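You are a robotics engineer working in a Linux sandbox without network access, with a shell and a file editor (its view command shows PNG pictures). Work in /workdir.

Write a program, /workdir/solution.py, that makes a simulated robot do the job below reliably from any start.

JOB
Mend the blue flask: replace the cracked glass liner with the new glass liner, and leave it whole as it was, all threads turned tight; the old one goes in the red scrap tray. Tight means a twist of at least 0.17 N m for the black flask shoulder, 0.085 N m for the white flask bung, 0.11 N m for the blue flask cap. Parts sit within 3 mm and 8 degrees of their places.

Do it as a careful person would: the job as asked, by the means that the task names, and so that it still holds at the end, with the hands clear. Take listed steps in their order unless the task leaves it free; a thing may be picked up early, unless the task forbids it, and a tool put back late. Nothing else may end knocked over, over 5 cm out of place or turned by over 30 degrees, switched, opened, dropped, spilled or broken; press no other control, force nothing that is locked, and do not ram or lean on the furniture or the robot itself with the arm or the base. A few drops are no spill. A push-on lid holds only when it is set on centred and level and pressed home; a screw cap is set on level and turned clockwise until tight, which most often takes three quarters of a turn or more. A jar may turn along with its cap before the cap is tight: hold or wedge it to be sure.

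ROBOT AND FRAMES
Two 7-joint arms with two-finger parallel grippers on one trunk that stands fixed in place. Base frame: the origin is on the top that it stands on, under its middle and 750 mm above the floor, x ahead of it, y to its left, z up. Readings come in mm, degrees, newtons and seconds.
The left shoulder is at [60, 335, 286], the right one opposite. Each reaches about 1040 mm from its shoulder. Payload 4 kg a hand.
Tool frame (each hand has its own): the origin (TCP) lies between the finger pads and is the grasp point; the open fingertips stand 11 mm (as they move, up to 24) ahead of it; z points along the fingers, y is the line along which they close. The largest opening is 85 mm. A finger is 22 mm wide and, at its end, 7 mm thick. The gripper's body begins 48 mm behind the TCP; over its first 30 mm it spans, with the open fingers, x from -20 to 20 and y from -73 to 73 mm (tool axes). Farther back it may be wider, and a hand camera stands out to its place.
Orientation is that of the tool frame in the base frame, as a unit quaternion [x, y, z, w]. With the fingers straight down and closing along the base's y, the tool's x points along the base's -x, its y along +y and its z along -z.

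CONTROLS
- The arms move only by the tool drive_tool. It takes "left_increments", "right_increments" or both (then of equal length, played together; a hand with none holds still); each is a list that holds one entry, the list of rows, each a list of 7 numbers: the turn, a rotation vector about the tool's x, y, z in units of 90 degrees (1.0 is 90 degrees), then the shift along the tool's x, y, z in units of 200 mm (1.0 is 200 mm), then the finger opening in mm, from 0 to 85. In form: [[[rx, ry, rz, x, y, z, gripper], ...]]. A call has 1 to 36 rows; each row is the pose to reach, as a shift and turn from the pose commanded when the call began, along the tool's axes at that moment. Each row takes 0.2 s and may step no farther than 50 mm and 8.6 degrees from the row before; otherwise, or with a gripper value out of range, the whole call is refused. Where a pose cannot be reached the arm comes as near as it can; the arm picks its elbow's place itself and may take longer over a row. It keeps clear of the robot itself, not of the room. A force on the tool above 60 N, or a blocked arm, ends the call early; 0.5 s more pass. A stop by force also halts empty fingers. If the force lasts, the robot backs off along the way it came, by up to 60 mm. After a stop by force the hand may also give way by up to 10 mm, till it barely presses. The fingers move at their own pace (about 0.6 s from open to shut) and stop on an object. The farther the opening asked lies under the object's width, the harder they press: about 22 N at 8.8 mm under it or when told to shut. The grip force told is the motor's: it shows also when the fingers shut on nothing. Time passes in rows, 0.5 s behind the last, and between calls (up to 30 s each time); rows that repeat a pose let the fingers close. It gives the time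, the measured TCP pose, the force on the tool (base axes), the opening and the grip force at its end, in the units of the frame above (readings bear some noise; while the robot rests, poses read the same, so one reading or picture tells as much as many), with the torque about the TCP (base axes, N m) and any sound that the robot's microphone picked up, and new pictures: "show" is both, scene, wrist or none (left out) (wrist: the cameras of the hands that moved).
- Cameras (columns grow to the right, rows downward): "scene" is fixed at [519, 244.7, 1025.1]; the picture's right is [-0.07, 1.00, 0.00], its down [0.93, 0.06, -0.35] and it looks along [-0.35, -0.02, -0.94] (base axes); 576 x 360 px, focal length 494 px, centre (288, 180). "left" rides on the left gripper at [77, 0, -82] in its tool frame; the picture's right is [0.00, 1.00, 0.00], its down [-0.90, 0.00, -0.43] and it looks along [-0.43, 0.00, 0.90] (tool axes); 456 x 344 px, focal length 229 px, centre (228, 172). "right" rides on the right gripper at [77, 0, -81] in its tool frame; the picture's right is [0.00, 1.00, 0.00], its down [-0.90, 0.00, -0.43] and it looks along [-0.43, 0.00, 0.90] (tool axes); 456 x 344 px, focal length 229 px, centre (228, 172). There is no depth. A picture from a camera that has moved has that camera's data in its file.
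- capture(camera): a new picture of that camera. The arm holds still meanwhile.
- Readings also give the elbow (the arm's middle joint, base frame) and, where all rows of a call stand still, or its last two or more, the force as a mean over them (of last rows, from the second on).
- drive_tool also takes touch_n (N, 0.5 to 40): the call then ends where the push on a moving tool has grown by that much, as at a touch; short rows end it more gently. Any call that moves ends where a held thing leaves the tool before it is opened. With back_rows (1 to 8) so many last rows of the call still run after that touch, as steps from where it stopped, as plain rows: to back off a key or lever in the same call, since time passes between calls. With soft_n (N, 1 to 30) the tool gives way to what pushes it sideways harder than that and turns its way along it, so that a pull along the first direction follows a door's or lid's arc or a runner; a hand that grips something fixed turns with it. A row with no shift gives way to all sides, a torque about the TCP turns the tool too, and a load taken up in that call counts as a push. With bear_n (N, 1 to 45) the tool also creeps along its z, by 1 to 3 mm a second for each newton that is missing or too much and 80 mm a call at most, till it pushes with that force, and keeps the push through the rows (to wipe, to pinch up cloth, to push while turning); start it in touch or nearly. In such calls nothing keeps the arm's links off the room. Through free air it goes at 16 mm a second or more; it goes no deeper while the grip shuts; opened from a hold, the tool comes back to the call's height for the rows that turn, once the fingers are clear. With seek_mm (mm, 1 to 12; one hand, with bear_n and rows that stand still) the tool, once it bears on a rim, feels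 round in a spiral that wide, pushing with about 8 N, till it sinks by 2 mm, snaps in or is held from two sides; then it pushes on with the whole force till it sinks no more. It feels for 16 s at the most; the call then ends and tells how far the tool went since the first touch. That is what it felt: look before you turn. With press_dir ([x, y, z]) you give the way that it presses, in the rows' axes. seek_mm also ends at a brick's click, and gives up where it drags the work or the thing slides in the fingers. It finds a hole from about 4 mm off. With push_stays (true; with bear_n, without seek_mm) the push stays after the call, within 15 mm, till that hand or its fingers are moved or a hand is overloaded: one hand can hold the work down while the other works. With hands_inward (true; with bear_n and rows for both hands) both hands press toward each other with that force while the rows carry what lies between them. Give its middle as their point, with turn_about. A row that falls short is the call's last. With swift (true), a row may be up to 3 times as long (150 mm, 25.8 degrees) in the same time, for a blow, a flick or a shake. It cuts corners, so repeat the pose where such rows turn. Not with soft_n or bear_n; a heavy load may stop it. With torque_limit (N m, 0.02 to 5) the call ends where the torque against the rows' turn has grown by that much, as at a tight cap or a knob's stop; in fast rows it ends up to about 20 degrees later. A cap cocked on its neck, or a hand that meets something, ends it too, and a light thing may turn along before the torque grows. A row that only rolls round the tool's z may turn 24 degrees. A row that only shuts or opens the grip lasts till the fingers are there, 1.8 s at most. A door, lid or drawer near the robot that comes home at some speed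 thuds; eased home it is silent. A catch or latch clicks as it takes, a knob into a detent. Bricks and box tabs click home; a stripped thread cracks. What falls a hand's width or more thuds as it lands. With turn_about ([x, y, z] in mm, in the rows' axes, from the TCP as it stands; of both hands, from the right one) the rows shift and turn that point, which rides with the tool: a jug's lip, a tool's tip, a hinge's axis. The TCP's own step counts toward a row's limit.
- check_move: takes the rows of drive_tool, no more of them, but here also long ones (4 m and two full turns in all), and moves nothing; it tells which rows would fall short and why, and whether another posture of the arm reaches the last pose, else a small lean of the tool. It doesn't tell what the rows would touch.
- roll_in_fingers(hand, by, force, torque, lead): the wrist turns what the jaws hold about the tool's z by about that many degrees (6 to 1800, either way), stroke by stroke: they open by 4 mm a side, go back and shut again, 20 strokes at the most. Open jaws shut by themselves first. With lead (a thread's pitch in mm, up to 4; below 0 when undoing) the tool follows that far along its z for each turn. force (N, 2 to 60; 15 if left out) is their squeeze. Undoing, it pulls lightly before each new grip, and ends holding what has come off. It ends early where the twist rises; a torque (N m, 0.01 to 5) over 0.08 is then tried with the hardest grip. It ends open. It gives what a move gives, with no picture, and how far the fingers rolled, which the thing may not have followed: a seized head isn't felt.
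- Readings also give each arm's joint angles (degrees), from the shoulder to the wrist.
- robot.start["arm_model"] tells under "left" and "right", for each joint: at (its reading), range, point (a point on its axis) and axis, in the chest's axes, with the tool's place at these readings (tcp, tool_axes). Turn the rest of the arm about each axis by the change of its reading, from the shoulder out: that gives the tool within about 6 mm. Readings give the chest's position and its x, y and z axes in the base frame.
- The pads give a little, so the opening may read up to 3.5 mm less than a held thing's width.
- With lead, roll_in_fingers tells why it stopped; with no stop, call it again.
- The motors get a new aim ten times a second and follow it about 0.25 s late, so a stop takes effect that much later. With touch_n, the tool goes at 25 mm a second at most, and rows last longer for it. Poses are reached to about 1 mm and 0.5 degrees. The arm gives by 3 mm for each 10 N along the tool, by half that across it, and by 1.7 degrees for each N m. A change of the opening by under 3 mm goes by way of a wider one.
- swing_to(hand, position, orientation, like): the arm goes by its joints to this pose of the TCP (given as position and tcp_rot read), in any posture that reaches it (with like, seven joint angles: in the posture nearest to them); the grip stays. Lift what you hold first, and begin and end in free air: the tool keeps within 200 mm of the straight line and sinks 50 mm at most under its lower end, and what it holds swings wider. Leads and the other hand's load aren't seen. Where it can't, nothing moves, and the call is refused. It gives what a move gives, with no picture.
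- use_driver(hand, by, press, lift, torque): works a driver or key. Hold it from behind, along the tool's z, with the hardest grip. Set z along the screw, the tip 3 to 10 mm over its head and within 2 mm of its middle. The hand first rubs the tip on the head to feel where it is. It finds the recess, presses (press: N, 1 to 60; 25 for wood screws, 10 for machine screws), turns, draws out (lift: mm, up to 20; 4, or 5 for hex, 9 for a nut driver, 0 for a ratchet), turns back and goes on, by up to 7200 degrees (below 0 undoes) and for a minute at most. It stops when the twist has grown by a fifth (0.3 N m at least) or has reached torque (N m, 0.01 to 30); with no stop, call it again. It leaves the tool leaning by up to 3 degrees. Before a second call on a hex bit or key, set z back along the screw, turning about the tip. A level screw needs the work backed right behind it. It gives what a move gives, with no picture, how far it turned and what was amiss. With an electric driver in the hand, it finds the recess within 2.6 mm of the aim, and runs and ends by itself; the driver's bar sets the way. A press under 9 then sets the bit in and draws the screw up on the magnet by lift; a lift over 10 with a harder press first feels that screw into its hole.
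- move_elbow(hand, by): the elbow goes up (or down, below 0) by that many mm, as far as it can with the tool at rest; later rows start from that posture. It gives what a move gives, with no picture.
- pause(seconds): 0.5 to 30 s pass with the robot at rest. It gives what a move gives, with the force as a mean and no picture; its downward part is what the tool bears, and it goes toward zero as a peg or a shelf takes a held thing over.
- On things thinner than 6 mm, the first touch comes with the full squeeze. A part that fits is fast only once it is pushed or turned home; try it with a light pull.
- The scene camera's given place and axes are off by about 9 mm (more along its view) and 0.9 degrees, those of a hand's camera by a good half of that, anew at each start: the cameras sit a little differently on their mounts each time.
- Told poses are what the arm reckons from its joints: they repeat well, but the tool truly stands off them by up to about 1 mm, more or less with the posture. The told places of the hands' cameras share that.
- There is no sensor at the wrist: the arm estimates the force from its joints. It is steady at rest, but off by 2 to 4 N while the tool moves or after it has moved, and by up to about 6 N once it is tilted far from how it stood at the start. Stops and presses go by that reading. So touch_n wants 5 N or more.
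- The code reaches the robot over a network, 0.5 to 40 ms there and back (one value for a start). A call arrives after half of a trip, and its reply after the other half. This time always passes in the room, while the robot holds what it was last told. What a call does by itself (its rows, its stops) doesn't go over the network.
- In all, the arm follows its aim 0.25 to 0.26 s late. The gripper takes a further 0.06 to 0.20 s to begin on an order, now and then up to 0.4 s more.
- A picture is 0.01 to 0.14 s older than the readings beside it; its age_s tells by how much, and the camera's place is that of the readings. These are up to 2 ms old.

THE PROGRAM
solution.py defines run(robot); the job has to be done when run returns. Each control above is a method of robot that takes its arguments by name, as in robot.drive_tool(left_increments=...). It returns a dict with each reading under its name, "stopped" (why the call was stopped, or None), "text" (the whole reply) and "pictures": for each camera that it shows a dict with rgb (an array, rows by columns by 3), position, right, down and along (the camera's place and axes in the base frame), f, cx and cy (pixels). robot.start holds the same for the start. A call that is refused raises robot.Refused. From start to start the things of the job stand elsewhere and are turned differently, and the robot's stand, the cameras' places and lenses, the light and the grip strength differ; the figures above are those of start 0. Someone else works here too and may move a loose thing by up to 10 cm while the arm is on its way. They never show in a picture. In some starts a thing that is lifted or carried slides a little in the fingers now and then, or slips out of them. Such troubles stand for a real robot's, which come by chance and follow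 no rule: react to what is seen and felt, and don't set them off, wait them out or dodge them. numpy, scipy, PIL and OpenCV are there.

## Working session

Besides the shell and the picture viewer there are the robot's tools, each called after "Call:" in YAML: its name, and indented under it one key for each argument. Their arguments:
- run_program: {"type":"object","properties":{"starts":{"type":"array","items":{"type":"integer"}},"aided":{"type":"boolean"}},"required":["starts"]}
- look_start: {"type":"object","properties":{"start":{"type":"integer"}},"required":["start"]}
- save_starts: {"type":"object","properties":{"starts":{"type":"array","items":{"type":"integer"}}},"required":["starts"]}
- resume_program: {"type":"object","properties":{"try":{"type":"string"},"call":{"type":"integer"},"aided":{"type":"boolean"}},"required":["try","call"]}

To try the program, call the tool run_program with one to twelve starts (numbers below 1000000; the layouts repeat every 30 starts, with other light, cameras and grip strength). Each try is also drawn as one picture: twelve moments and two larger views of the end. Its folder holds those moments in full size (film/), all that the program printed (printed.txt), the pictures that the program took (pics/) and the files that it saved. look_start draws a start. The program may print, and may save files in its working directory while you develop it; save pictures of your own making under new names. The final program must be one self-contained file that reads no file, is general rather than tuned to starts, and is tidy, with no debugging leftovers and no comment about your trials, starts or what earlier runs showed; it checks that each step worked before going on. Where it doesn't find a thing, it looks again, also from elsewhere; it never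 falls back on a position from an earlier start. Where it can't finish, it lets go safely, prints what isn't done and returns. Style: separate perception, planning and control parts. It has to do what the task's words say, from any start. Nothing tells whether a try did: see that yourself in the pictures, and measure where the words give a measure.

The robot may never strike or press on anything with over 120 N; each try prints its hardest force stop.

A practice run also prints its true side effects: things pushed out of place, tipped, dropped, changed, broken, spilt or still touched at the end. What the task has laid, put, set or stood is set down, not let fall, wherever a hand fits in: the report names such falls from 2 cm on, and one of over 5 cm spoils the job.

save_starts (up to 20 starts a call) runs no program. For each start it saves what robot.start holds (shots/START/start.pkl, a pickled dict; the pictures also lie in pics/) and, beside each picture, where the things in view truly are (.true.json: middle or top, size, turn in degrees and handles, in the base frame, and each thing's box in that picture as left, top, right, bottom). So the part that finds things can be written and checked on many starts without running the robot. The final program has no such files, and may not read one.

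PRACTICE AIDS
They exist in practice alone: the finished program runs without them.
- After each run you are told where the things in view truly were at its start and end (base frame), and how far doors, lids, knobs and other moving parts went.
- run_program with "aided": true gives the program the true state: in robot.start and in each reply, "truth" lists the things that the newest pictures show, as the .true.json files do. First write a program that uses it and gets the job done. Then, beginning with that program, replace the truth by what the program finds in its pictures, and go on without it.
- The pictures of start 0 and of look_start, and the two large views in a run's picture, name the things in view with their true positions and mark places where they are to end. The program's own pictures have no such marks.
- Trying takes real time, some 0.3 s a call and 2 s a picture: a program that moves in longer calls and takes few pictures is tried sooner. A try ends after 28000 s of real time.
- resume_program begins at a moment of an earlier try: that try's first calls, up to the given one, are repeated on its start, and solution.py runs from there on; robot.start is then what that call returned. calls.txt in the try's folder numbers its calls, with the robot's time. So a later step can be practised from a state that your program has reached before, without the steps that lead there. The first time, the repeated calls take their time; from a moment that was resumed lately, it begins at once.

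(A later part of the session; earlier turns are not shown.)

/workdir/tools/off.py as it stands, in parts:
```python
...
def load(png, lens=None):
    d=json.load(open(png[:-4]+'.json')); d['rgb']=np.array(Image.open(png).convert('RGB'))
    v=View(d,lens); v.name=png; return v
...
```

```bash
cd /workdir && cat src/e_search.py
```

```text
# ----------------------------------------------------------------------------
# Looking for things
# ----------------------------------------------------------------------------

class Scout:
    """Moves the cameras about, and tells the planner what they have found."""

    def __init__(self, link, planner):
        self.link, self.planner = link, planner
        self.hands = {side: Hand(link, planner, side) for side in planner.arms}
        self.flask_axis = {}        # as each hand has measured it
        self.overview = []

    def hand(self, side):
        """A hand to work with, once the other one is out of its way."""
        for other in self.hands.values():
            if other.side != side:
                other.rest()
        return self.hands[side]

    def search(self, what, spot, views, near, sides):
        """Add pictures from one place after another until spot(views) finds something."""
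        found = spot(views) if views else None
        for side in sides:
            for pose in self.planner.lookouts(side, near):
                if found is not None:
                    return found
                views.append(self.hand(side).look_from(pose))
                found = spot(views)
        if found is None:
            raise Failure(f"{what} is nowhere to be seen")
        return found

    def survey(self):
        """Find the flask, the new liner and the tray, and map the rest of the bench."""
        views = [View(self.link.readings["pictures"]["scene"])]
        for hand in sorted(self.hands.values(), key=lambda hand: -hand.arm.outward * hand.point[1]):
            hand.rest()
        views.append(self.link.look("scene"))
        xy = self.search(FLASK, spot_flask, views, (0.0, 0.0), list(self.hands))
        self.planner.things[FLASK] = flask_posts(xy, CAP.top)
        for side in self.planner.sides_by_distance(xy):
            self.study_flask(side)
        if not self.flask_axis:
            raise Failure("the flask cannot be made out from close by")
        xy = self.planner.place_of(FLASK)
        self.find_new_liner(self.overview, xy, (250.0, 480.0))
        self.find_tray(self.overview, xy, (250.0, 520.0), list(self.flask_axis))
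        self.map_clutter()

    def study_flask(self, side):
        """Measure the flask's axis from all round, and with it how the hand's camera sits."""
        xy, views = self.planner.place_of(FLASK), []
        for z, order in ((HOIST, 1), (CRUISE, -1)):
            for pose in self.planner.viewpoints(side, xy, z)[::order]:
                views.append(self.hand(side).look_from(pose))
            if not views:
                return
            places = grid(xy, 110.0, 4.0)
            xy, _ = peak(places, sum(drum_likeness(view, CAP, places) for view in views))
            xy, share = fit_outline(views, CAP, xy, calibrate=True)
            if share < 0.25:
                return
            self.planner.things[FLASK] = flask_posts(xy, CAP.top)
        self.flask_axis[side] = xy
        self.overview += views

    def look_round(self, hand, xy, z=CRUISE):
        """Pictures of a place from several sides."""
        poses = self.planner.viewpoints(hand.side, xy, z)
        return [hand.look_from(pose) for pose in poses[::1 if poses and hand.pose.yaw < poses[1].yaw else -1]]

    def study_neck(self, hand):
        """Pictures of the open flask.  Its axis is taken anew: the case has play in its holder."""
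        hand.grip(span_of(BUFFER))
        views = self.look_round(hand, self.flask_axis[hand.side])
        xy = sight_mouth(views, NECK_TOP, self.flask_axis[hand.side])
        print("DBG neck", xy)
        if xy is not None:
            self.flask_axis[hand.side] = xy
        return views

    def buffer_perch(self, hand):
        """How the buffer ring rests on the neck, or None."""
        views = self.study_neck(hand)
        return find_perch(views, BUFFER_RING, self.flask_axis[hand.side])

    def map_clutter(self):
        self.planner.take_clutter(clutter_of(self.overview, self.planner.fixtures))

    def find_new_liner(self, views, near, reach):
        def spot(views):
            elsewhere = self.planner.posts([NEW_LINER.name]) + [MAST_RING]
            return spot_liner(views, near, reach, elsewhere, clutter_of(views, self.planner.fixtures))

        sides = [side for side in self.planner.sides_by_distance(near) if side in self.flask_axis]
        self.planner.things[NEW_LINER.name] = posts_of(
            NEW_LINER, self.search(NEW_LINER.name, spot, views, near, sides))

    def find_tray(self, views, near, reach, sides):
        xy = self.search(TRAY, lambda views: spot_tray(views, near, reach), views, near, sides)
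        self.planner.things[TRAY] = posts_of(OLD_LINER, xy)

    def find_again(self, hand, load, near):
        """Look for a load that has come to stand on the bench within a hand's length of a place."""
        views = self.look_round(hand, near, HOIST)
        if load.drum is None:
            return self.find_new_liner(views, near, 200.0)
        drum = lowered(load.drum, load.seat)
        self.planner.things[load.name] = posts_of(load, self.search(
            load.name, lambda views: locate(views[-3:], drum, near, 200.0), views, near, [hand.side]))

    def find_parking(self, side, load):
        """Pick a free place on the bench for a load, and keep it free."""
        def spot(_):
            self.map_clutter()
            return self.planner.parking(side, load, near)

        near = self.planner.place_of(FLASK)
        self.planner.things[load.name] = posts_of(
            load, self.search(f"a free place for {load.name}", spot, self.overview, near, [side]))
```

```bash
cd /workdir && cat src/f_job.py
```

```text
# ----------------------------------------------------------------------------
# The job
# ----------------------------------------------------------------------------

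THREAD_TURN, THREAD_RISE = 540.0, 5.0
# Fingers that shut on the cap at this height can then bear on the shoulder's ledge.
# A hard push there keeps the case from turning along in its holder.
CAP_GRIP, HARD_PUSH, LIGHT_PUSH = TOP.seat + TOP.hang, 40.0, 7.0
SHOULDER_GRIP = 159.5
TIGHT_TWIST = 0.28
FINGERTIPS = 23.5       # how far nearly shut fingers reach beyond the TCP
# Offsets at which a part that catches on an edge is tried again, the nearest first.
HOPS = [np.zeros(2)] + [radius * heading(angle + 30.0 * (radius == 2.3))
                        for radius in (1.3, 2.3, 3.0) for angle in (0, 180, 60, 240, 120, 300)]


class Job:
    """The steps of the repair.  Each can be begun anew after a part has gone astray."""

    def __init__(self, robot):
        self.link = Link(robot)
        self.planner = Planner(robot.start)
        self.scout = Scout(self.link, self.planner)
        self.turner = self.tight_height = None
        self.on_the_bench = {NEW_LINER.name}

    def steps(self):
        return [("find the things", self.prepare),
                ("take the top off", self.remove_top),
                ("take the upper rings off", self.remove_seals),
                ("take the buffer ring off", self.remove_buffer),
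                ("put the cracked liner in the scrap tray", self.scrap_old_liner),
                ("put the new liner in", self.insert_new_liner),
                ("put the buffer ring back", self.refit_buffer),
                ("put the upper rings back", self.refit_seals),
                ("put the top back", self.refit_top),
                ("screw the top tight", self.tighten_top)]

    def carry_out(self, step):
        """Do a step; where a part goes astray, find it and begin again."""
        for _ in range(6):
            try:
                return step()
            except Lost as lost:
                print(f"Looking again: {lost}.")
                self.recover(lost.hand, lost.load)
        raise Failure("a part keeps going astray")

    def recover(self, hand, load):
        near = hand.point[:2]
        hand.grip(span_of(load))
        hand.rise(max(CRUISE, hand.point[2]))
        if distance(near, self.axis(hand)) < 25.0 and load.name not in self.on_the_bench:
            return
        self.scout.find_again(hand, load, near)
        self.on_the_bench.add(load.name)

    def give_up(self):
        """Set down what is held and fold the arms away, as far as that can be done."""
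        self.link.calls_left = 100
        for hand in self.scout.hands.values():
            with suppress(Failure):
                if hand.load:
                    hand.rise(height_to_carry(hand.load), 10.0)
                    self.park(hand)
            with suppress(Failure):
                if hand.load:
                    hand.lower(hand.load.hang - 5.0, 5.0)
                if not hand.at_rest:
                    hand.let_go(hand.load.opening if hand.load else max(hand.opening, TOP.opening))
                    hand.rest()

    def prepare(self):
        self.scout.survey()
        self.turner = self.planner.turner(self.at_flask(TOP, SHOULDER_GRIP, CAP_GRIP + THREAD_RISE))
        for load in (TOP, SEALS, BUFFER):
            self.scout.find_parking(self.turner, load)

    # -- places

    def at_flask(self, load, *heights):
        heights = heights or (load.seat + load.hang - 5.0, 215.0)
        return Stand(self.planner.place_of(FLASK), heights, span_of(load), (FLASK,))

    def on_bench(self, load, name):
        return Stand(self.planner.place_of(name), (load.hang, load.hang + 90.0), span_of(load), (name,))

    def flask_reaches(self, top):
        self.planner.things[FLASK] = flask_posts(self.planner.place_of(FLASK), top)

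    def axis(self, hand):
        return self.scout.flask_axis[hand.side]

    def on_axis(self, hand, z):
        return hand.over(self.axis(hand), z)

    # -- moves at the flask

    def over_flask(self, hand, load, lean=0.0, yaw=None):
        """Bring a hand over the flask's axis."""
        height = height_to_carry(hand.load)
        if yaw is None:
            yaw = self.planner.yaw_at(hand.side, self.at_flask(load), lean)
        hand.travel(Pose(at(self.axis(hand), height), yaw, lean), height)

    def reach_down(self, hand, z):
        """Sink the open fingers along the flask's axis."""
        hand.go(self.on_axis(hand, 215.0))
        if hand.lower(z, 5.0) is not None:
            raise Failure("the fingers do not pass over the flask")
        hand.settle(1.0)

    def insert(self, hand, begin, seated, play, spread=1.0):
        """Lower the load into its seat; where its edge catches, try a little to each side."""
        for hop in HOPS:
            hand.go(hand.over(self.axis(hand) + spread * hop, begin), 0.7, 5.0)
            met = hand.lower(seated - 8.0, 3.0, seated)
            print("DBG insert", hop.round(1), met, seated)
            if met is None or met < seated + play:
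                return
            begin = met + 5.0
            hand.rise(begin, 5.0)
        raise Failure(f"{hand.load.name} does not go home")

    def press(self, hand, opening, top, turn=0.0, touch=10.0):
        """Push on the neck or its rings with the fingertips; gives the height that holds them up."""
        stand = self.at_flask(SEALS)
        hand.grip(opening)
        self.over_flask(hand, SEALS, yaw=self.planner.yaw_like(
            hand.side, stand, self.planner.yaw_at(hand.side, stand) + turn))
        hand.go(self.on_axis(hand, 205.0), 0.7)
        hand.lower(top + FINGERTIPS - 9.0, 3.0, top + FINGERTIPS, touch)
        reached = hand.point[2] - FINGERTIPS
        print("DBG press", opening, reached, top)
        hand.rise(215.0, 12.0)
        return reached

    # -- moves at the bench

    def set_down(self, hand, name, floor=0.0, fit=lambda xy: True):
        """Stand the load on the place that is kept for it, if that is fit; tells whether it did."""
        load, lean = hand.load, hand.pose.lean
        stand, z = self.on_bench(load, name), load.hang + floor
        yaw = self.planner.yaw_at(hand.side, stand, lean)
        hand.travel(Pose(at(stand.xy - rotated(hand.offset, yaw), z + 50.0), yaw, lean),
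                    height_to_carry(load), (name,))
        if not fit(stand.xy):
            return False
        met = hand.lower(z - 7.0, 4.0, z)
        print("DBG set down", load.name, met, z)
        if met is not None and met > z + 20.0:
            return False
        hand.grip(load.opening)
        hand.rise(CRUISE)
        return True

    def park(self, hand):
        """Stand the load on a free place on the bench."""
        load = hand.load
        for _ in range(3):
            if load.name not in self.planner.things:
                self.scout.find_parking(hand.side, load)
            if self.set_down(hand, load.name):
                return self.on_the_bench.add(load.name)
            self.planner.mark_taken(load.name)
        raise Failure(f"there is no place to stand {load.name}")

    def carrier(self, load):
        """(hand, lean) to bring a load from the bench to the flask."""
        sides = sorted(self.scout.flask_axis, key=lambda side: side != self.turner)
        side, lean = self.planner.carrier(sides, load, self.on_bench(load, load.name), self.at_flask(
            load, load.seat + load.hang, CASE.top + load.hang + 15.0))
        return self.scout.hand(side), lean

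    def hover(self, hand, load, lean):
        """Bring the open fingers over a load; gives its exact place."""
        stand = self.on_bench(load, load.name)
        xy, yaw = stand.xy, self.planner.yaw_at(hand.side, stand, lean)
        hand.grip(span_of(load))
        sighted = None if load.drum else sight_mouth(self.scout.look_round(hand, xy), LINER_HEIGHT, xy)
        hand.travel(Pose(at(xy, CRUISE), yaw, lean), CRUISE)
        for reach, z in ((14.0, CRUISE), (8.0, height_of(load) + 45.0)):
            hand.go(Pose(at(xy, z), yaw, lean), 2.5)
            xy = locate_load(hand.look(), load, xy, reach)
            if xy is None:
                raise Lost(hand, load, "is not where it was")
        print("DBG hover", load.name, xy.round(1), sighted)
        return sighted if sighted is not None and distance(sighted, xy) < 5.0 else xy

    def grip_standing(self, hand, load, xy):
        """Sink the fingers from just over a load, and grip it."""
        hand.go(hand.over(xy, height_of(load) + 35.0))
        if hand.lower(load.hang, 5.0) is None:
            hand.settle(0.8)
            if hand.take(load, xy):
                return
        raise Lost(hand, load, "is not between the fingers")

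    def fetch(self, hand, load, lean=0.0):
        """Pick a load up from the bench and bring it over the flask."""
        xy = self.hover(hand, load, lean)
        self.planner.things[load.name] = posts_of(load, xy)
        if load.opening != hand.opening:
            hand.grip(load.opening)
        self.grip_standing(hand, load, xy)
        if load is SEALS:
            # A grip centres the rings one way; a second one across it does so the other way.
            xy = hand.point[:2]
            hand.grip(load.opening)
            hand.rise(height_of(load) + 35.0)
            hand.go(hand.pose._replace(yaw=self.planner.yaw_like(
                hand.side, self.on_bench(load, load.name), hand.pose.yaw + 90.0)), 2.5)
            self.grip_standing(hand, load, xy)
        hand.rise(load.hang + 30.0, 10.0)
        del self.planner.things[load.name]
        self.see_load(hand)
        self.over_flask(hand, load, lean)
        self.see_load(hand)

    def see_load(self, hand):
        """Make sure by a picture of a ring that is held from inside: the fingers do not feel it."""
        load = hand.load
        if load.hold:
            hand.rise(CRUISE)
            held = lowered(load.drum, load.seat + load.hang - hand.point[2])
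            if not ring_shows(hand.look(), held, hand.point[:2], 2.0):
                raise Lost(hand, load, "is not on the fingers")

    # -- the thread

    def stroke(self):
        return self.planner.stroke(self.turner, self.at_flask(TOP, SHOULDER_GRIP, CAP_GRIP + THREAD_RISE))

    def regrip(self, hand, yaw, z):
        """Take the top anew, at another yaw and height."""
        hand.let_go(TOP.opening)
        hand.roll(yaw)
        hand.go(self.on_axis(hand, z)._replace(yaw=yaw))
        hand.grip(SHUT)

    def bear_on_ledge(self, hand, yaw, rise=0.0):
        """Hold the cap and push on the shoulder's ledge; gives how far that is above its tight place."""
        for _ in range(3):
            self.regrip(hand, yaw, CAP_GRIP + 2.0 + rise)
            hand.bear(HARD_PUSH)
            if hand.reading("grip_width") < 2.0 * CAP.radius + 2.0 and hand.point[2] > SHOULDER_GRIP + 2.0:
                self.tight_height = self.tight_height or hand.point[2]
                print("DBG ledge", hand.point[2], self.tight_height)
                return hand.point[2] - self.tight_height
        raise Failure("the fingertips find no hold on the shoulder")

    def unscrew(self, hand):
        """Break the shoulder's thread loose and run it out, till the shoulder has risen."""
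        low, high = self.stroke()
        for attempt in range(4):
            rise = self.bear_on_ledge(hand, low, THREAD_RISE / 2 if attempt else 0.0)
            if rise > 0.65 * THREAD_RISE:
                return
            turned = 0.0
            if rise < 0.3 * THREAD_RISE:
                turned = min(high - low, 90.0)
                hand.twist(turned, HARD_PUSH)
            while turned < THREAD_TURN + 140.0:
                self.regrip(hand, low, SHOULDER_GRIP + THREAD_RISE * min(turned / THREAD_TURN, 1.0))
                hand.twist(high - low, LIGHT_PUSH)
                turned += high - low
        raise Failure("the shoulder does not come unscrewed")

    # -- the buffer ring on the neck

    def strip_buffer(self, hand):
        """Draw the seated buffer ring up and off the neck; tells whether the hand has it.

        It yields as it clears the neck, and must then be squeezed shut before it drops.
        """
        hand.grip(46.0)
        self.over_flask(hand, BUFFER)
        self.reach_down(hand, BUFFER.seat + 20.5)
        hand.grip(34.5)
        hand.move([self.on_axis(hand, NECK_TOP + 12.0)], 10.0)
        hand.move([self.on_axis(hand, NECK_TOP + 25.0)] * 2)
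        if not hand.take(BUFFER):
            if hand.reading("grip_width") > 2.0 * NECK_RADIUS:
                hand.lower(NECK_TOP + 19.0, 3.0)
            hand.grip(46.0)
        hand.rise(215.0, 12.0)
        return hand.load is not None

    def unhook_buffer(self, hand, perch):
        """Take the cocked buffer ring off by its high side; tells whether the hand has it."""
        load, wall = BUFFER_BY_WALL, (BUFFER_RING.radius + BUFFER_RING.bore) / 2
        xy = perch.middle[:2] - (wall * heading(perch.tilt)[0] - 3.0) * heading(perch.toward)
        hand.grip(load.opening)
        self.over_flask(hand, load, yaw=self.planner.yaw_like(hand.side, self.at_flask(load), perch.toward + 90.0))
        hand.go(hand.over(xy, 210.0))
        hand.lower(NECK_TOP + FINGERTIPS + 1.5, 3.0, touch=6.0)
        if hand.take(load):
            hand.offset = rotated(BUFFER_RING.bore * heading(perch.toward), -hand.pose.yaw)
        else:
            hand.grip(load.opening)
        hand.rise(215.0, 5.0)
        return hand.load is not None

    def free_buffer(self, hand, perch, turn):
        """Push a buffer ring that hangs level down the neck; put a cocked one on the bench."""
        if not perch.tilt:
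            self.press(hand, 36.5, BUFFER_RING.top, turn)
        elif self.unhook_buffer(hand, perch):
            self.park(hand)

    def drop_buffer_on(self, hand):
        """Bring the buffer ring over the neck till the fingertips meet the rim, and let it slide down."""
        load = BUFFER_BY_BORE
        rim = self.press(hand, load.hold, NECK_TOP, touch=7.0)
        if abs(rim - NECK_TOP) > 4.0:
            raise Failure("the new liner does not stand at its height")
        self.scout.study_neck(hand)
        self.fetch(hand, load)
        self.insert(hand, rim + FINGERTIPS + 8.0, rim + FINGERTIPS, 1.2, 0.7)
        hand.grip(9.0)
        hand.rise(215.0, 5.0)

    # -- taking apart

    def remove_top(self):
        hand = self.scout.hand(self.turner)
        if TOP.name not in self.on_the_bench:
            hand.grip(TOP.opening)
            self.over_flask(hand, TOP, yaw=self.stroke()[0])
            self.reach_down(hand, CAP_GRIP + THREAD_RISE)
            self.unscrew(hand)
            self.regrip(hand, sum(self.stroke()) / 2, CAP_GRIP + THREAD_RISE)
            if not hand.take(TOP):
                raise Failure("the top cannot be gripped")
            hand.rise(CAP_GRIP + 55.0, 6.0)
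            hand.rise(300.0)
            if not ring_shows(hand.look(), LIP_SEAL, self.axis(hand), 5.0):
                hand.lower(CAP_GRIP - 2.0, 4.0)
                hand.grip(TOP.opening)
                raise Failure("the flask does not show open under its top")
            self.flask_reaches(LIP_SEAL.top)
            self.park(hand)

    def remove_seals(self):
        hand = self.scout.hand(self.turner)
        if SEALS.name not in self.on_the_bench:
            hand.grip(SEALS.opening)
            self.over_flask(hand, SEALS)
            self.reach_down(hand, SEALS.seat + SEALS.hang)
            if not hand.take(SEALS):
                raise Failure("the upper rings cannot be gripped")
            hand.rise(215.0, 8.0)
            self.park(hand)

    def remove_buffer(self):
        hand = self.scout.hand(self.turner)
        for attempt in range(8):
            if BUFFER.name in self.on_the_bench:
                return
            perch = self.scout.buffer_perch(hand)
            if perch is None:
                self.scout.find_again(hand, BUFFER, self.axis(hand))
                self.on_the_bench.add(BUFFER.name)
            elif not is_seated(perch):
                self.free_buffer(hand, perch, 60.0 * attempt)
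            elif self.strip_buffer(hand):
                self.park(hand)
        raise Failure("the buffer ring does not come off")

    def scrap_old_liner(self):
        load = OLD_LINER
        side, lean = self.planner.carrier(
            list(self.scout.flask_axis), load, self.at_flask(load, load.seat + load.hang, 240.0, HOIST),
            self.on_bench(load, TRAY))
        hand = self.scout.hand(side)
        hand.grip(load.opening)
        self.over_flask(hand, load, lean)
        self.reach_down(hand, load.seat + load.hang)
        if not hand.take(load):
            raise Failure("the cracked liner cannot be gripped")
        hand.rise(HOIST, 12.0)
        self.flask_reaches(CASE.top)
        for _ in range(3):
            if self.set_down(hand, TRAY, TRAY_FLOOR, lambda xy: in_tray(hand.look(), xy)):
                return
            near = self.planner.place_of(TRAY)
            self.scout.find_tray(self.scout.look_round(hand, near, HOIST), near, 250.0, [side])
        raise Failure("the cracked liner finds no place in the tray")

    # -- putting together

    def insert_new_liner(self):
        load = NEW_LINER
        hand, lean = self.carrier(load)
        self.fetch(hand, load, lean)
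        self.insert(hand, CASE.top + load.hang + 10.0, load.seat + load.hang, 12.0)
        hand.grip(load.opening)
        self.flask_reaches(LIP_SEAL.top)
        hand.rise(215.0)

    def refit_buffer(self):
        hand = self.scout.hand(self.turner)
        for attempt in range(10):
            if BUFFER.name in self.planner.things:
                hand, _ = self.carrier(BUFFER_BY_BORE)
                self.drop_buffer_on(hand)
            perch = self.scout.buffer_perch(hand)
            if perch is None:
                raise Lost(hand, BUFFER, "is not on the neck")
            if is_seated(perch):
                return
            self.free_buffer(hand, perch, 60.0 * attempt)
        raise Failure("the buffer ring does not slide down the neck")

    def refit_seals(self):
        seated = SEALS.seat + SEALS.hang
        for _ in range(5):
            hand, _ = self.carrier(SEALS)
            self.scout.study_neck(hand)
            self.fetch(hand, SEALS)
            hand.go(self.on_axis(hand, NECK_TOP + SEALS.hang + 3.5), 0.5)
            met = hand.lower(seated - 7.0, 2.0, seated)
            print("DBG seals", met)
            if met is None or met < seated + 2.5:
                break
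            hand.rise(215.0, 6.0)
            self.park(hand)
        else:
            raise Failure("the upper rings do not go on the neck")
        hand.grip(SEALS.opening)
        hand.rise(215.0)
        if not any(abs(self.press(hand, 27.0, LIP_SEAL.top, turn) - LIP_SEAL.top) < 2.0 for turn in (0, 60, 120)):
            raise Failure("the lip seal does not sit down on the neck")

    def refit_top(self):
        hand, _ = self.carrier(TOP)
        self.fetch(hand, TOP)
        self.insert(hand, LIP_SEAL.top + TOP.hang + 8.0, CAP_GRIP + THREAD_RISE, 3.0)
        hand.grip(TOP.opening)
        self.flask_reaches(CAP.top + THREAD_RISE)
        hand.rise(CRUISE)

    def tighten_top(self):
        hand = self.scout.hand(self.turner)
        low, high = self.stroke()
        hand.grip(TOP.opening)
        self.over_flask(hand, TOP, yaw=high)
        self.reach_down(hand, CAP_GRIP + THREAD_RISE)
        for turned in np.arange(0.0, THREAD_TURN - 250.0, high - low):
            self.regrip(hand, high, CAP_GRIP + THREAD_RISE * (1.0 - turned / THREAD_TURN))
            hand.twist(low - high, LIGHT_PUSH)
        for _ in range(math.ceil(THREAD_TURN / (high - low)) + 3):
            rise = self.bear_on_ledge(hand, high)
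            stopped = hand.twist(low - high, HARD_PUSH, 8.0, torque_limit=TIGHT_TWIST)
            print("DBG tighten", rise, high - hand.pose.yaw, stopped, hand.reading("wrist_torque"))
            if stopped and high - hand.pose.yaw < 15.0:
                break
        else:
            raise Failure("the shoulder does not come tight")
        hand.let_go(TOP.opening)
        hand.rise(CRUISE)
        hand.rest()
        self.link.look("scene")  # DBG
        if abs(rise) > 0.4 * THREAD_RISE:
            raise Failure("the shoulder is tight, but not as far down as it was")


def run(robot):
    job = Job(robot)
    steps = job.steps()
    for done, (_, step) in enumerate(steps):
        try:
            job.carry_out(step)
        except Failure as failure:
            job.give_up()
            print(f"Stopped: {failure}. Not done: {'; '.join(name for name, _ in steps[done:])}.")
            return
    print("The flask is mended.")
```

```bash
cd /workdir && ls runs | tail -20 && cat tools/q.sh tools/mk.sh tools/log.py && ls runs/055_start0 && grep "DBG\|STEP\|Looking\|Stopped" runs/055_start0/printed.txt | cut -c1-250
```

```text
042_start8
043_start8
044_start8
045_start8
046_start8
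047_start0
048_start0
048_start22
048_start8
049_start8
050_start8
051_start8
052_start8
053_start8
054_start8
055_start0
055_start13
055_start8
056_start13
057_start13
#!/bin/sh
# q.sh run start : log with only the wanted truths (env K = regex of names to keep)
python - "$1" "$2" "${3:-0}" "${4:-99999}" <<'P'
import re,sys,os
keep=os.environ.get('K','green|cracked|case'); n=0
for l in open(f'/workdir/runs/{sys.argv[1]}_start{sys.argv[2]}/printed.txt'):
    l=l.rstrip()
    if l.startswith('#'): n=int(l.split()[0][1:])
    if not int(sys.argv[3])<=n<=int(sys.argv[4]): continue
    if ' look ' in l: w=l.split(); l=' '.join(w[:3]+[x for x in w[3:] if re.match(keep,x)])
    l=re.sub(r'STOP the force on the tool changed by as much','TOUCH',l); l=re.sub(r' tilt=0\.\d','',l); l=l.replace("{'touch_n': ","t").replace("{'bear_n': ","b").replace('.0}','').replace(', ',',')
    print(re.sub(r'  +',' ',l)[:int(os.environ.get('W',170))])
P
#!/bin/sh
cd /workdir
(cat src/a_base.py src/b_perception.py; echo; echo; cat src/c_planning.py; echo; echo; cat src/d_control.py src/e_search.py src/f_job.py) > solution.py
for f in "$@"; do cat $f >> solution.py; done
python -c "import ast;ast.parse(open('solution.py').read())" && wc -l solution.py


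_call = Link.call
_n = [0]
def _tr(r):
    out = []
    for t in r.get('truth') or []:
        if 'centre' in t and any(k in t['name'] for k in ('liner','ring','seal','flask cap','shoulder','case','bung','scrap')):
            w = t['name'].split(); k = w[0] if w[-1] in ('liner', 'ring', 'seal') else w[-1]
            out.append(f"{k}:{[int(v) for v in t['centre']]}y{t['yaw']:.0f}t{t['tilt']}".replace(' ', ''))
    return ' '.join(out)
def logged(self, name, **kw):
    r = _call(self, name, **kw); _n[0] += 1
    if name == 'capture':
        print(f"#{_n[0]} look {kw['camera']} {_tr(r)}"); return r
    side = kw.get('hand') or ('left' if 'left_increments' in kw else 'right')
    n = len(kw.get(side+'_increments',[[]])[0])
    opts = {k: v for k, v in kw.items() if 'increments' not in k and k != 'hand'}
    A = Rotation.from_quat(r[side+'_tcp_rot']).as_matrix()
    keys = ('time','left_','right_','chest','pictures','stopped')
    extra = ' | '.join(l[:110] for l in r['text'].splitlines() if not l.startswith(keys) and 'joints allow' not in l)
    print(f"#{_n[0]} [{r['time']:.1f}] {name[:5] if name!='drive_tool' else ''}{side[0]} n={n} {opts or ''} p={r[side+'_position']} yaw={bearing(A[:,1])-90:.0f} tilt={math.degrees(math.acos(min(1,-A[2,2]))):.1f} F={r[side+'_wrist_force']} w={r[side+'_grip_width']} {'STOP '+r['stopped'].split('): ')[-1][:40] if r['stopped'] else ''} {extra}")
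    return r
Link.call = logged
import pickle as _pk
def _save(job, k):
    sc = job.scout
    st = dict(things={n: [tuple(p) for p in g] for n, g in job.planner.things.items()}, clutter=job.planner.clutter.astype(np.float32),
              axis=sc.flask_axis, job={a: v for a, v in vars(job).items() if a not in ('link', 'planner', 'scout')},
              hands={s: dict(err=h.lens.error, opening=h.opening, at_rest=h.at_rest, aim=h.aim, pose=tuple(h.pose)) for s, h in sc.hands.items()}, call=_n[0])
    _pk.dump(st, open(f'state{k}.pkl', 'wb'))
_steps = Job.steps
FIRST = 0
def _steps_logged(job):
    def wrap(k, name, f):
        def g():
            _save(job, k); print('STEP', k, name, 'after call', _n[0]); return f()
        return g
    return [(name, wrap(k, name, f)) for k, (name, f) in enumerate(_steps(job))][FIRST:]
Job.steps = _steps_logged
calls.txt
film
film.png
pics
printed.txt
solution.py
state0.pkl
state1.pkl
state2.pkl
state3.pkl
state4.pkl
state5.pkl
state6.pkl
STEP 0 find the things after call 0
STEP 1 take the top off after call 30
DBG ledge 165.8 165.8
DBG ledge 170.5 165.8
DBG set down the flask's top 51.7 52.0
STEP 2 take the upper rings off after call 95
DBG set down the pair of upper rings 23.7 24.0
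STEP 3 take the buffer ring off after call 107
DBG neck [173.93037323 348.78269416]
DBG perch 0.88 Perch(middle=array([173.93037323, 348.78269416, 143.5       ]), tilt=0.0, toward=0.0)
DBG set down the buffer ring 26.3 25.5
STEP 4 put the cracked liner in the scrap tray after call 128
DBG set down the cracked liner 155.4 155.0
STEP 5 put the new liner in after call 142
DBG hover the new liner [203.  464.4] [202.40957003 462.84929153]
Looking again: the new liner slipped out of the fingers.
STEP 5 put the new liner in after call 168
DBG hover the new liner [205.1 460.8] [203.80958462 459.30410938]
DBG insert [0. 0.] 246.4 167.0
DBG insert [1.3 0. ] 246.1 167.0
DBG insert [-1.3  0. ] 167.0 167.0
STEP 6 put the buffer ring back after call 202
Stopped: the right hand does not get to [174. 349. 235.]. Not done: put the buffer ring back; put the upper rings back; put the top back; screw the top tight.
```

```bash
cd /workdir && K='new' W=260 tools/q.sh 055 0 1 12; echo ...; K='new' W=260 tools/q.sh 055 0 140 230
```

```text
#1 [6.0] l n=27 p=[258.2,528.2,450.2] yaw=-135 F=[0.9,0.2,-0.8] w=85.2
#2 [11.9] r n=27 p=[303.3,-404.3,434.1] yaw=-166 F=[-0.2,1.7,0.0] w=85.2
#3 [14.7] r n=11 p=[258.1,-528.3,449.1] yaw=-225 F=[-0.2,0.9,-1.2] w=85.2
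#4 look scene new:[202,464,75]y-29t0
#5 [21.3] l n=29 p=[173.2,344.3,334.1] yaw=61 F=[0.4,1.1,0.7] w=85.2
#6 [22.4] l n=3 p=[170.3,337.8,329.8] yaw=54 F=[1.7,-0.5,-1.3] w=85.2
#7 look left new:[202,464,75]y-29t0
#8 [28.4] l n=27 p=[170.6,337.8,329.7] yaw=-176 F=[1.0,-0.6,1.2] w=85.2
#9 look left new:[202,464,75]y-29t0
#10 [34.4] l n=27 p=[170.5,337.3,330.3] yaw=-46 F=[2.6,0.5,-1.3] w=85.2
#11 look left new:[202,464,75]y-29t0
#12 [41.2] l n=30 p=[174.7,349.4,235.0] yaw=-120 F=[1.7,0.3,0.8] w=85.2
...
#140 [317.8] l n=15 t7 p=[150.2,47.7,155.4] yaw=-152 tilt=24.1 F=[0.2,3.0,0.9] w=33.6 TOUCH
DBG set down the cracked liner 155.4 155.0
#141 [318.7] l n=1 p=[150.1,47.8,155.3] yaw=-152 tilt=24.1 F=[0.7,2.4,0.5] w=56.1
#142 [319.8] l n=3 p=[151.0,47.5,235.1] yaw=-152 tilt=24.0 F=[-1.2,1.7,0.7] w=56.1
STEP 5 put the new liner in after call 142
#143 [320.8] l n=1 p=[151.0,47.5,234.9] yaw=-152 tilt=24.0 F=[-0.9,1.8,0.6] w=56.1
#144 [328.0] l n=32 p=[200.6,461.1,237.0] yaw=-267 F=[0.9,1.3,-1.1] w=56.1
#145 look left new:[202,464,75]y-29t0
#146 [333.9] l n=27 p=[201.5,461.9,236.5] yaw=-137 F=[-0.1,0.1,1.3] w=56.1
#147 look left new:[202,464,75]y-29t0
#148 [339.9] l n=27 p=[201.5,462.2,236.5] yaw=-7 F=[1.0,1.0,1.2] w=56.1
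#149 look left new:[202,464,75]y-29t0
#150 [346.1] l n=27 p=[201.2,461.7,236.3] yaw=-137 tilt=23.9 F=[-0.4,2.0,-0.2] w=56.1
#151 [347.0] l n=2 p=[201.2,461.7,236.3] yaw=-137 tilt=23.9 F=[-0.4,2.2,-0.3] w=56.1
#152 look left new:[202,464,75]y-29t0
#153 [348.2] l n=3 p=[201.8,464.0,196.9] yaw=-137 tilt=23.9 F=[-2.9,0.2,0.1] w=56.1
#154 look left new:[202,464,75]y-29t0
DBG hover the new liner [203. 464.4] [202.40957003 462.84929153]
#155 [349.3] l n=2 p=[201.1,463.2,186.8] yaw=-137 tilt=23.9 F=[-0.9,0.2,0.3] w=56.1
#156 [350.2] l n=2 p=[203.4,463.0,184.9] yaw=-137 tilt=23.8 F=[-1.1,0.8,0.7] w=56.1
#157 [351.1] l n=2 p=[202.4,462.5,184.7] yaw=-137 tilt=23.8 F=[-1.1,0.5,0.9] w=56.1
#158 [353.1] l n=7 t7 p=[202.0,462.5,151.0] yaw=-137 tilt=23.9 F=[1.5,0.0,2.3] w=56.1
#159 [354.5] l n=1 p=[202.0,462.5,151.1] yaw=-137 tilt=23.9 F=[1.5,0.5,2.6] w=33.3
#160 [355.8] l n=4 p=[202.1,462.1,180.9] yaw=-137 tilt=24.0 F=[0.5,1.2,0.4] w=0.0
Looking again: the new liner slipped out of the fingers.
#161 [357.1] l n=1 p=[202.1,462.1,180.8] yaw=-137 tilt=24.0 F=[0.5,1.2,0.3] w=56.7
#162 [358.3] l n=3 p=[202.0,462.3,235.2] yaw=-137 tilt=23.9 F=[-0.2,2.9,0.3] w=56.7
#163 [364.6] l n=29 p=[201.9,461.8,330.2] yaw=-267 F=[1.4,1.4,0.9] w=56.7
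#164 look left new:[204,460,75]y-33t0
#165 [370.6] l n=27 p=[202.5,462.2,329.7] yaw=-137 F=[1.9,1.5,0.1] w=56.7
#166 look left new:[204,460,75]y-33t0
#167 [376.6] l n=27 p=[202.3,461.8,330.0] yaw=-7 F=[-0.1,1.6,0.7] w=56.7
#168 look left new:[204,460,75]y-33t0
STEP 5 put the new liner in after call 168
#169 [378.1] l n=1 p=[202.3,461.8,330.0] yaw=-7 F=[-0.2,1.2,0.7] w=56.7
#170 [382.4] l n=19 p=[202.7,458.9,235.0] yaw=-8 F=[0.2,-0.5,1.9] w=56.7
#171 look left new:[204,460,75]y-33t0
#172 [388.4] l n=27 p=[203.2,458.5,234.6] yaw=-138 F=[0.5,-0.6,0.9] w=56.7
#173 look left new:[204,460,75]y-33t0
#174 [394.4] l n=27 p=[203.3,458.6,234.6] yaw=-268 F=[0.3,-0.6,-0.1] w=56.7
#175 look left new:[204,460,75]y-33t0
#176 [400.6] l n=27 p=[203.0,458.7,235.1] yaw=-138 tilt=23.9 F=[2.2,0.7,0.6] w=56.7
#177 [401.5] l n=2 p=[203.0,458.7,235.1] yaw=-138 tilt=23.9 F=[2.2,0.7,0.8] w=56.7
#178 look left new:[204,460,75]y-33t0
#179 [402.7] l n=3 p=[204.3,459.7,194.8] yaw=-138 tilt=24.1 F=[0.2,1.0,0.8] w=56.7
#180 look left new:[204,460,75]y-33t0
DBG hover the new liner [205.1 460.8] [203.80958462 459.30410938]
#181 [403.8] l n=2 p=[203.5,458.7,184.8] yaw=-138 tilt=24.0 F=[-0.2,0.7,0.7] w=56.7
#182 [405.7] l n=7 t7 p=[203.4,458.3,150.8] yaw=-138 tilt=24.0 F=[1.4,0.7,-0.6] w=56.7
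#183 [406.6] l n=2 p=[204.2,459.5,151.1] yaw=-138 tilt=24.0 F=[1.4,0.9,-0.9] w=56.7
#184 [408.2] l n=1 p=[204.2,459.5,151.1] yaw=-138 tilt=24.0 F=[1.3,0.6,-0.7] w=32.7
#185 [409.6] l n=4 p=[204.2,459.4,181.3] yaw=-138 tilt=24.0 F=[-1.2,-0.9,-1.8] w=32.7
#186 [414.5] l n=22 p=[174.6,350.1,329.8] yaw=-170 tilt=24.0 F=[0.0,1.4,-0.7] w=32.7
#187 [416.9] l n=9 p=[175.3,350.0,291.4] yaw=-170 tilt=24.0 F=[-0.9,-0.2,0.6] w=32.7
#188 [420.9] l n=36 t7 p=[175.7,349.8,246.3] yaw=-170 tilt=24.0 F=[1.1,-0.3,1.2] w=32.7 TOUCH
#189 [421.8] l n=2 p=[175.3,349.9,250.8] yaw=-171 tilt=23.9 F=[1.5,0.3,-0.7] w=32.7
#190 [423.2] l n=36 t7 p=[175.4,350.0,246.4] yaw=-171 tilt=23.9 F=[1.1,0.1,1.8] w=32.7 TOUCH
DBG insert [0. 0.] 246.4 167.0
#191 [424.3] l n=3 p=[175.2,349.8,251.4] yaw=-171 tilt=23.9 F=[0.4,0.4,-0.6] w=32.7
#192 [425.3] l n=2 p=[176.1,349.8,251.1] yaw=-170 tilt=24.0 F=[0.1,0.2,-0.5] w=32.7
#193 [426.2] l n=2 p=[177.2,348.8,251.9] yaw=-170 tilt=24.1 F=[-0.8,0.6,-0.5] w=32.7
#194 [427.1] l n=2 p=[176.8,350.0,251.2] yaw=-171 tilt=24.1 F=[-0.9,0.3,-0.3] w=32.7
#195 [428.4] l n=31 t7 p=[177.0,350.0,246.8] yaw=-171 tilt=24.1 F=[-0.6,0.8,-0.9] w=32.7 TOUCH
#196 [429.4] l n=2 p=[176.6,348.5,250.3] yaw=-171 tilt=24.1 F=[-0.4,0.5,-0.9] w=32.7
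#197 [430.8] l n=36 t7 p=[176.7,349.0,246.1] yaw=-171 tilt=24.1 F=[-0.3,0.3,-0.5] w=32.7 TOUCH
DBG insert [1.3 0. ] 246.1 167.0
#198 [431.9] l n=3 p=[176.0,349.6,251.8] yaw=-171 tilt=24.1 F=[0.2,1.3,0.1] w=32.7
#199 [432.9] l n=2 p=[174.2,349.4,251.4] yaw=-171 tilt=24.1 F=[1.0,0.9,-0.1] w=32.7
#200 [439.4] l n=31 t7 p=[173.2,349.8,167.0] yaw=-171 tilt=24.1 F=[0.0,1.6,2.0] w=32.7 TOUCH
DBG insert [-1.3 0. ] 167.0 167.0
#201 [440.4] l n=1 p=[173.2,349.8,167.0] yaw=-171 tilt=24.1 F=[-0.5,1.5,1.4] w=56.4
#202 [441.5] l n=3 p=[174.2,350.0,215.1] yaw=-171 tilt=24.1 F=[-0.3,0.3,1.1] w=56.4
STEP 6 put the buffer ring back after call 202
#203 [446.6] l n=23 p=[258.3,527.8,450.8] yaw=-135 F=[0.3,1.4,1.4] w=56.4
#204 [448.3] r n=1 p=[256.7,-526.7,451.6] yaw=-225 F=[-0.3,0.1,-1.2] w=15.3
#205 [456.0] r n=36 p=[176.4,294.9,250.0] yaw=-120 F=[0.8,0.0,-1.8] w=15.3 right hand out of reach,approached as far as the arm can: row 34 (row 34: the arm would meet the other arm; s
#206 [456.7] r n=1 p=[176.7,294.6,250.1] yaw=-120 F=[0.9,0.2,-1.7] w=15.3
#207 [457.4] r n=3 p=[176.6,295.8,249.9] yaw=-120 F=[1.3,0.0,-1.9] w=15.3 right hand out of reach,approached as far as the arm can: row 1 (row 1: the arm would meet the other arm; sho
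#208 [458.1] r n=3 p=[176.6,295.7,250.0] yaw=-120 F=[1.2,0.0,-1.9] w=15.3 right hand out of reach,approached as far as the arm can: row 1 (row 1: the arm would meet the other arm; sho
#209 [458.9] r n=3 p=[176.6,295.7,250.0] yaw=-120 F=[1.3,0.1,-1.9] w=15.3 right hand out of reach,approached as far as the arm can: row 1 (row 1: the arm would meet the other arm; sho
#210 [459.6] r n=3 p=[176.6,295.7,250.0] yaw=-120 F=[1.4,0.0,-1.9] w=15.3 right hand out of reach,approached as far as the arm can: row 1 (row 1: the arm would meet the other arm; sho
#211 [460.3] r n=3 p=[176.6,295.7,250.0] yaw=-120 F=[1.4,0.0,-2.0] w=15.3 right hand out of reach,approached as far as the arm can: row 1 (row 1: the arm would meet the other arm; sho
#212 [461.6] r n=1 p=[181.5,295.6,248.6] yaw=-120 F=[5.8,0.5,-3.2] w=79.2 the left upper arm leant on something,up to 5 N
#213 [469.8] r n=36 p=[259.8,-527.6,450.3] yaw=-225 F=[1.3,1.4,-0.5] w=80.4 the left upper arm leant on something,up to 10 N
#214 [470.5] r n=1 p=[260.0,-527.2,450.4] yaw=-225 F=[0.9,1.1,-0.6] w=80.4
Stopped: the right hand does not get to [174. 349. 235.]. Not done: put the buffer ring back; put the upper rings back; put the top back; screw the top tight.
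```

View /workdir/runs/055_start0/film.png

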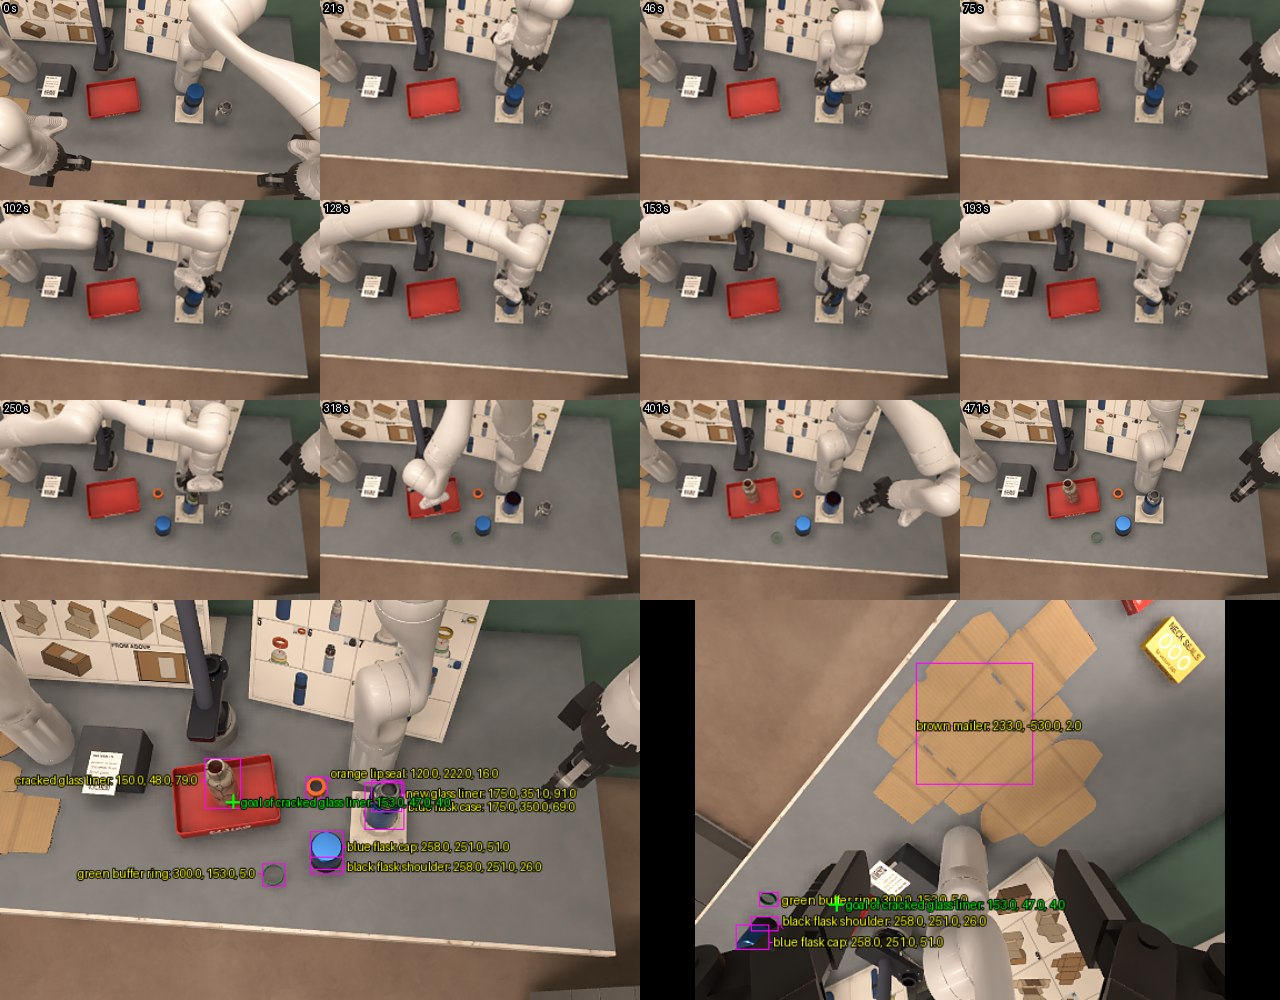

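```bash
cd /workdir && head -5 runs/055_start0/calls.txt | cut -c1-400; ls runs/055_start0/film runs/055_start0/pics | head -40; python - <<'P'
import pickle
s=pickle.load(open('shots/0/start.pkl','rb'))
import json
print(json.dumps(s['arm_model']['left'],default=str)[:1500])
P
```

```text
1 6.0 s drive_tool
2 11.9 s drive_tool
3 14.7 s drive_tool
4 14.7 s capture
5 21.3 s drive_tool
runs/055_start0/film:
00_0s.png
01_21s.png
02_46s.png
03_75s.png
04_102s.png
05_128s.png
06_153s.png
07_193s.png
08_250s.png
09_318s.png
10_401s.png
11_471s.png

runs/055_start0/pics:
000_left.json
000_left.png
000_right.json
000_right.png
000_scene.json
000_scene.png
006_scene.json
006_scene.png
010_left.json
010_left.png
013_left.json
013_left.png
016_left.json
016_left.png
019_left.json
019_left.png
022_left.json
022_left.png
025_left.json
025_left.png
030_right.json
030_right.png
032_right.json
032_right.png
035_right.json
{"at": [-1.21, 22.85, 42.51, 75.1, -15.2, 87.72, -138.01], "range": [[-175.0, 175.0], [-126.0, 126.0], [-175.0, 175.0], [2.0, 145.0], [-175.0, 175.0], [-117.0, 117.0], [-175.0, 175.0]], "point": [[60.0, 330.0, -128.3], [59.9, 335.4, 0.0], [141.4, 343.5, 193.9], [227.2, 340.6, 386.1], [386.0, 475.4, 376.1], [464.8, 546.1, 371.9], [464.8, 546.0, 204.5]], "axis": [[0.0, 0.0, -1.0], [-0.0211, 0.9998, 0.0], [0.3883, 0.0082, 0.9215], [-0.638, 0.7239, 0.2624], [0.7424, 0.6688, -0.0397], [-0.6693, 0.743, 0.0005], [-0.0004, 0.0004, -1.0]], "slides": [false, false, false, false, false, false, false], "tcp": [464.8, 546.1, 62.4], "tool_axes": [[-1.0, -0.0004, 0.0004], [-0.0004, 1.0, 0.0004], [-0.0004, 0.0004, -1.0]]}
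```

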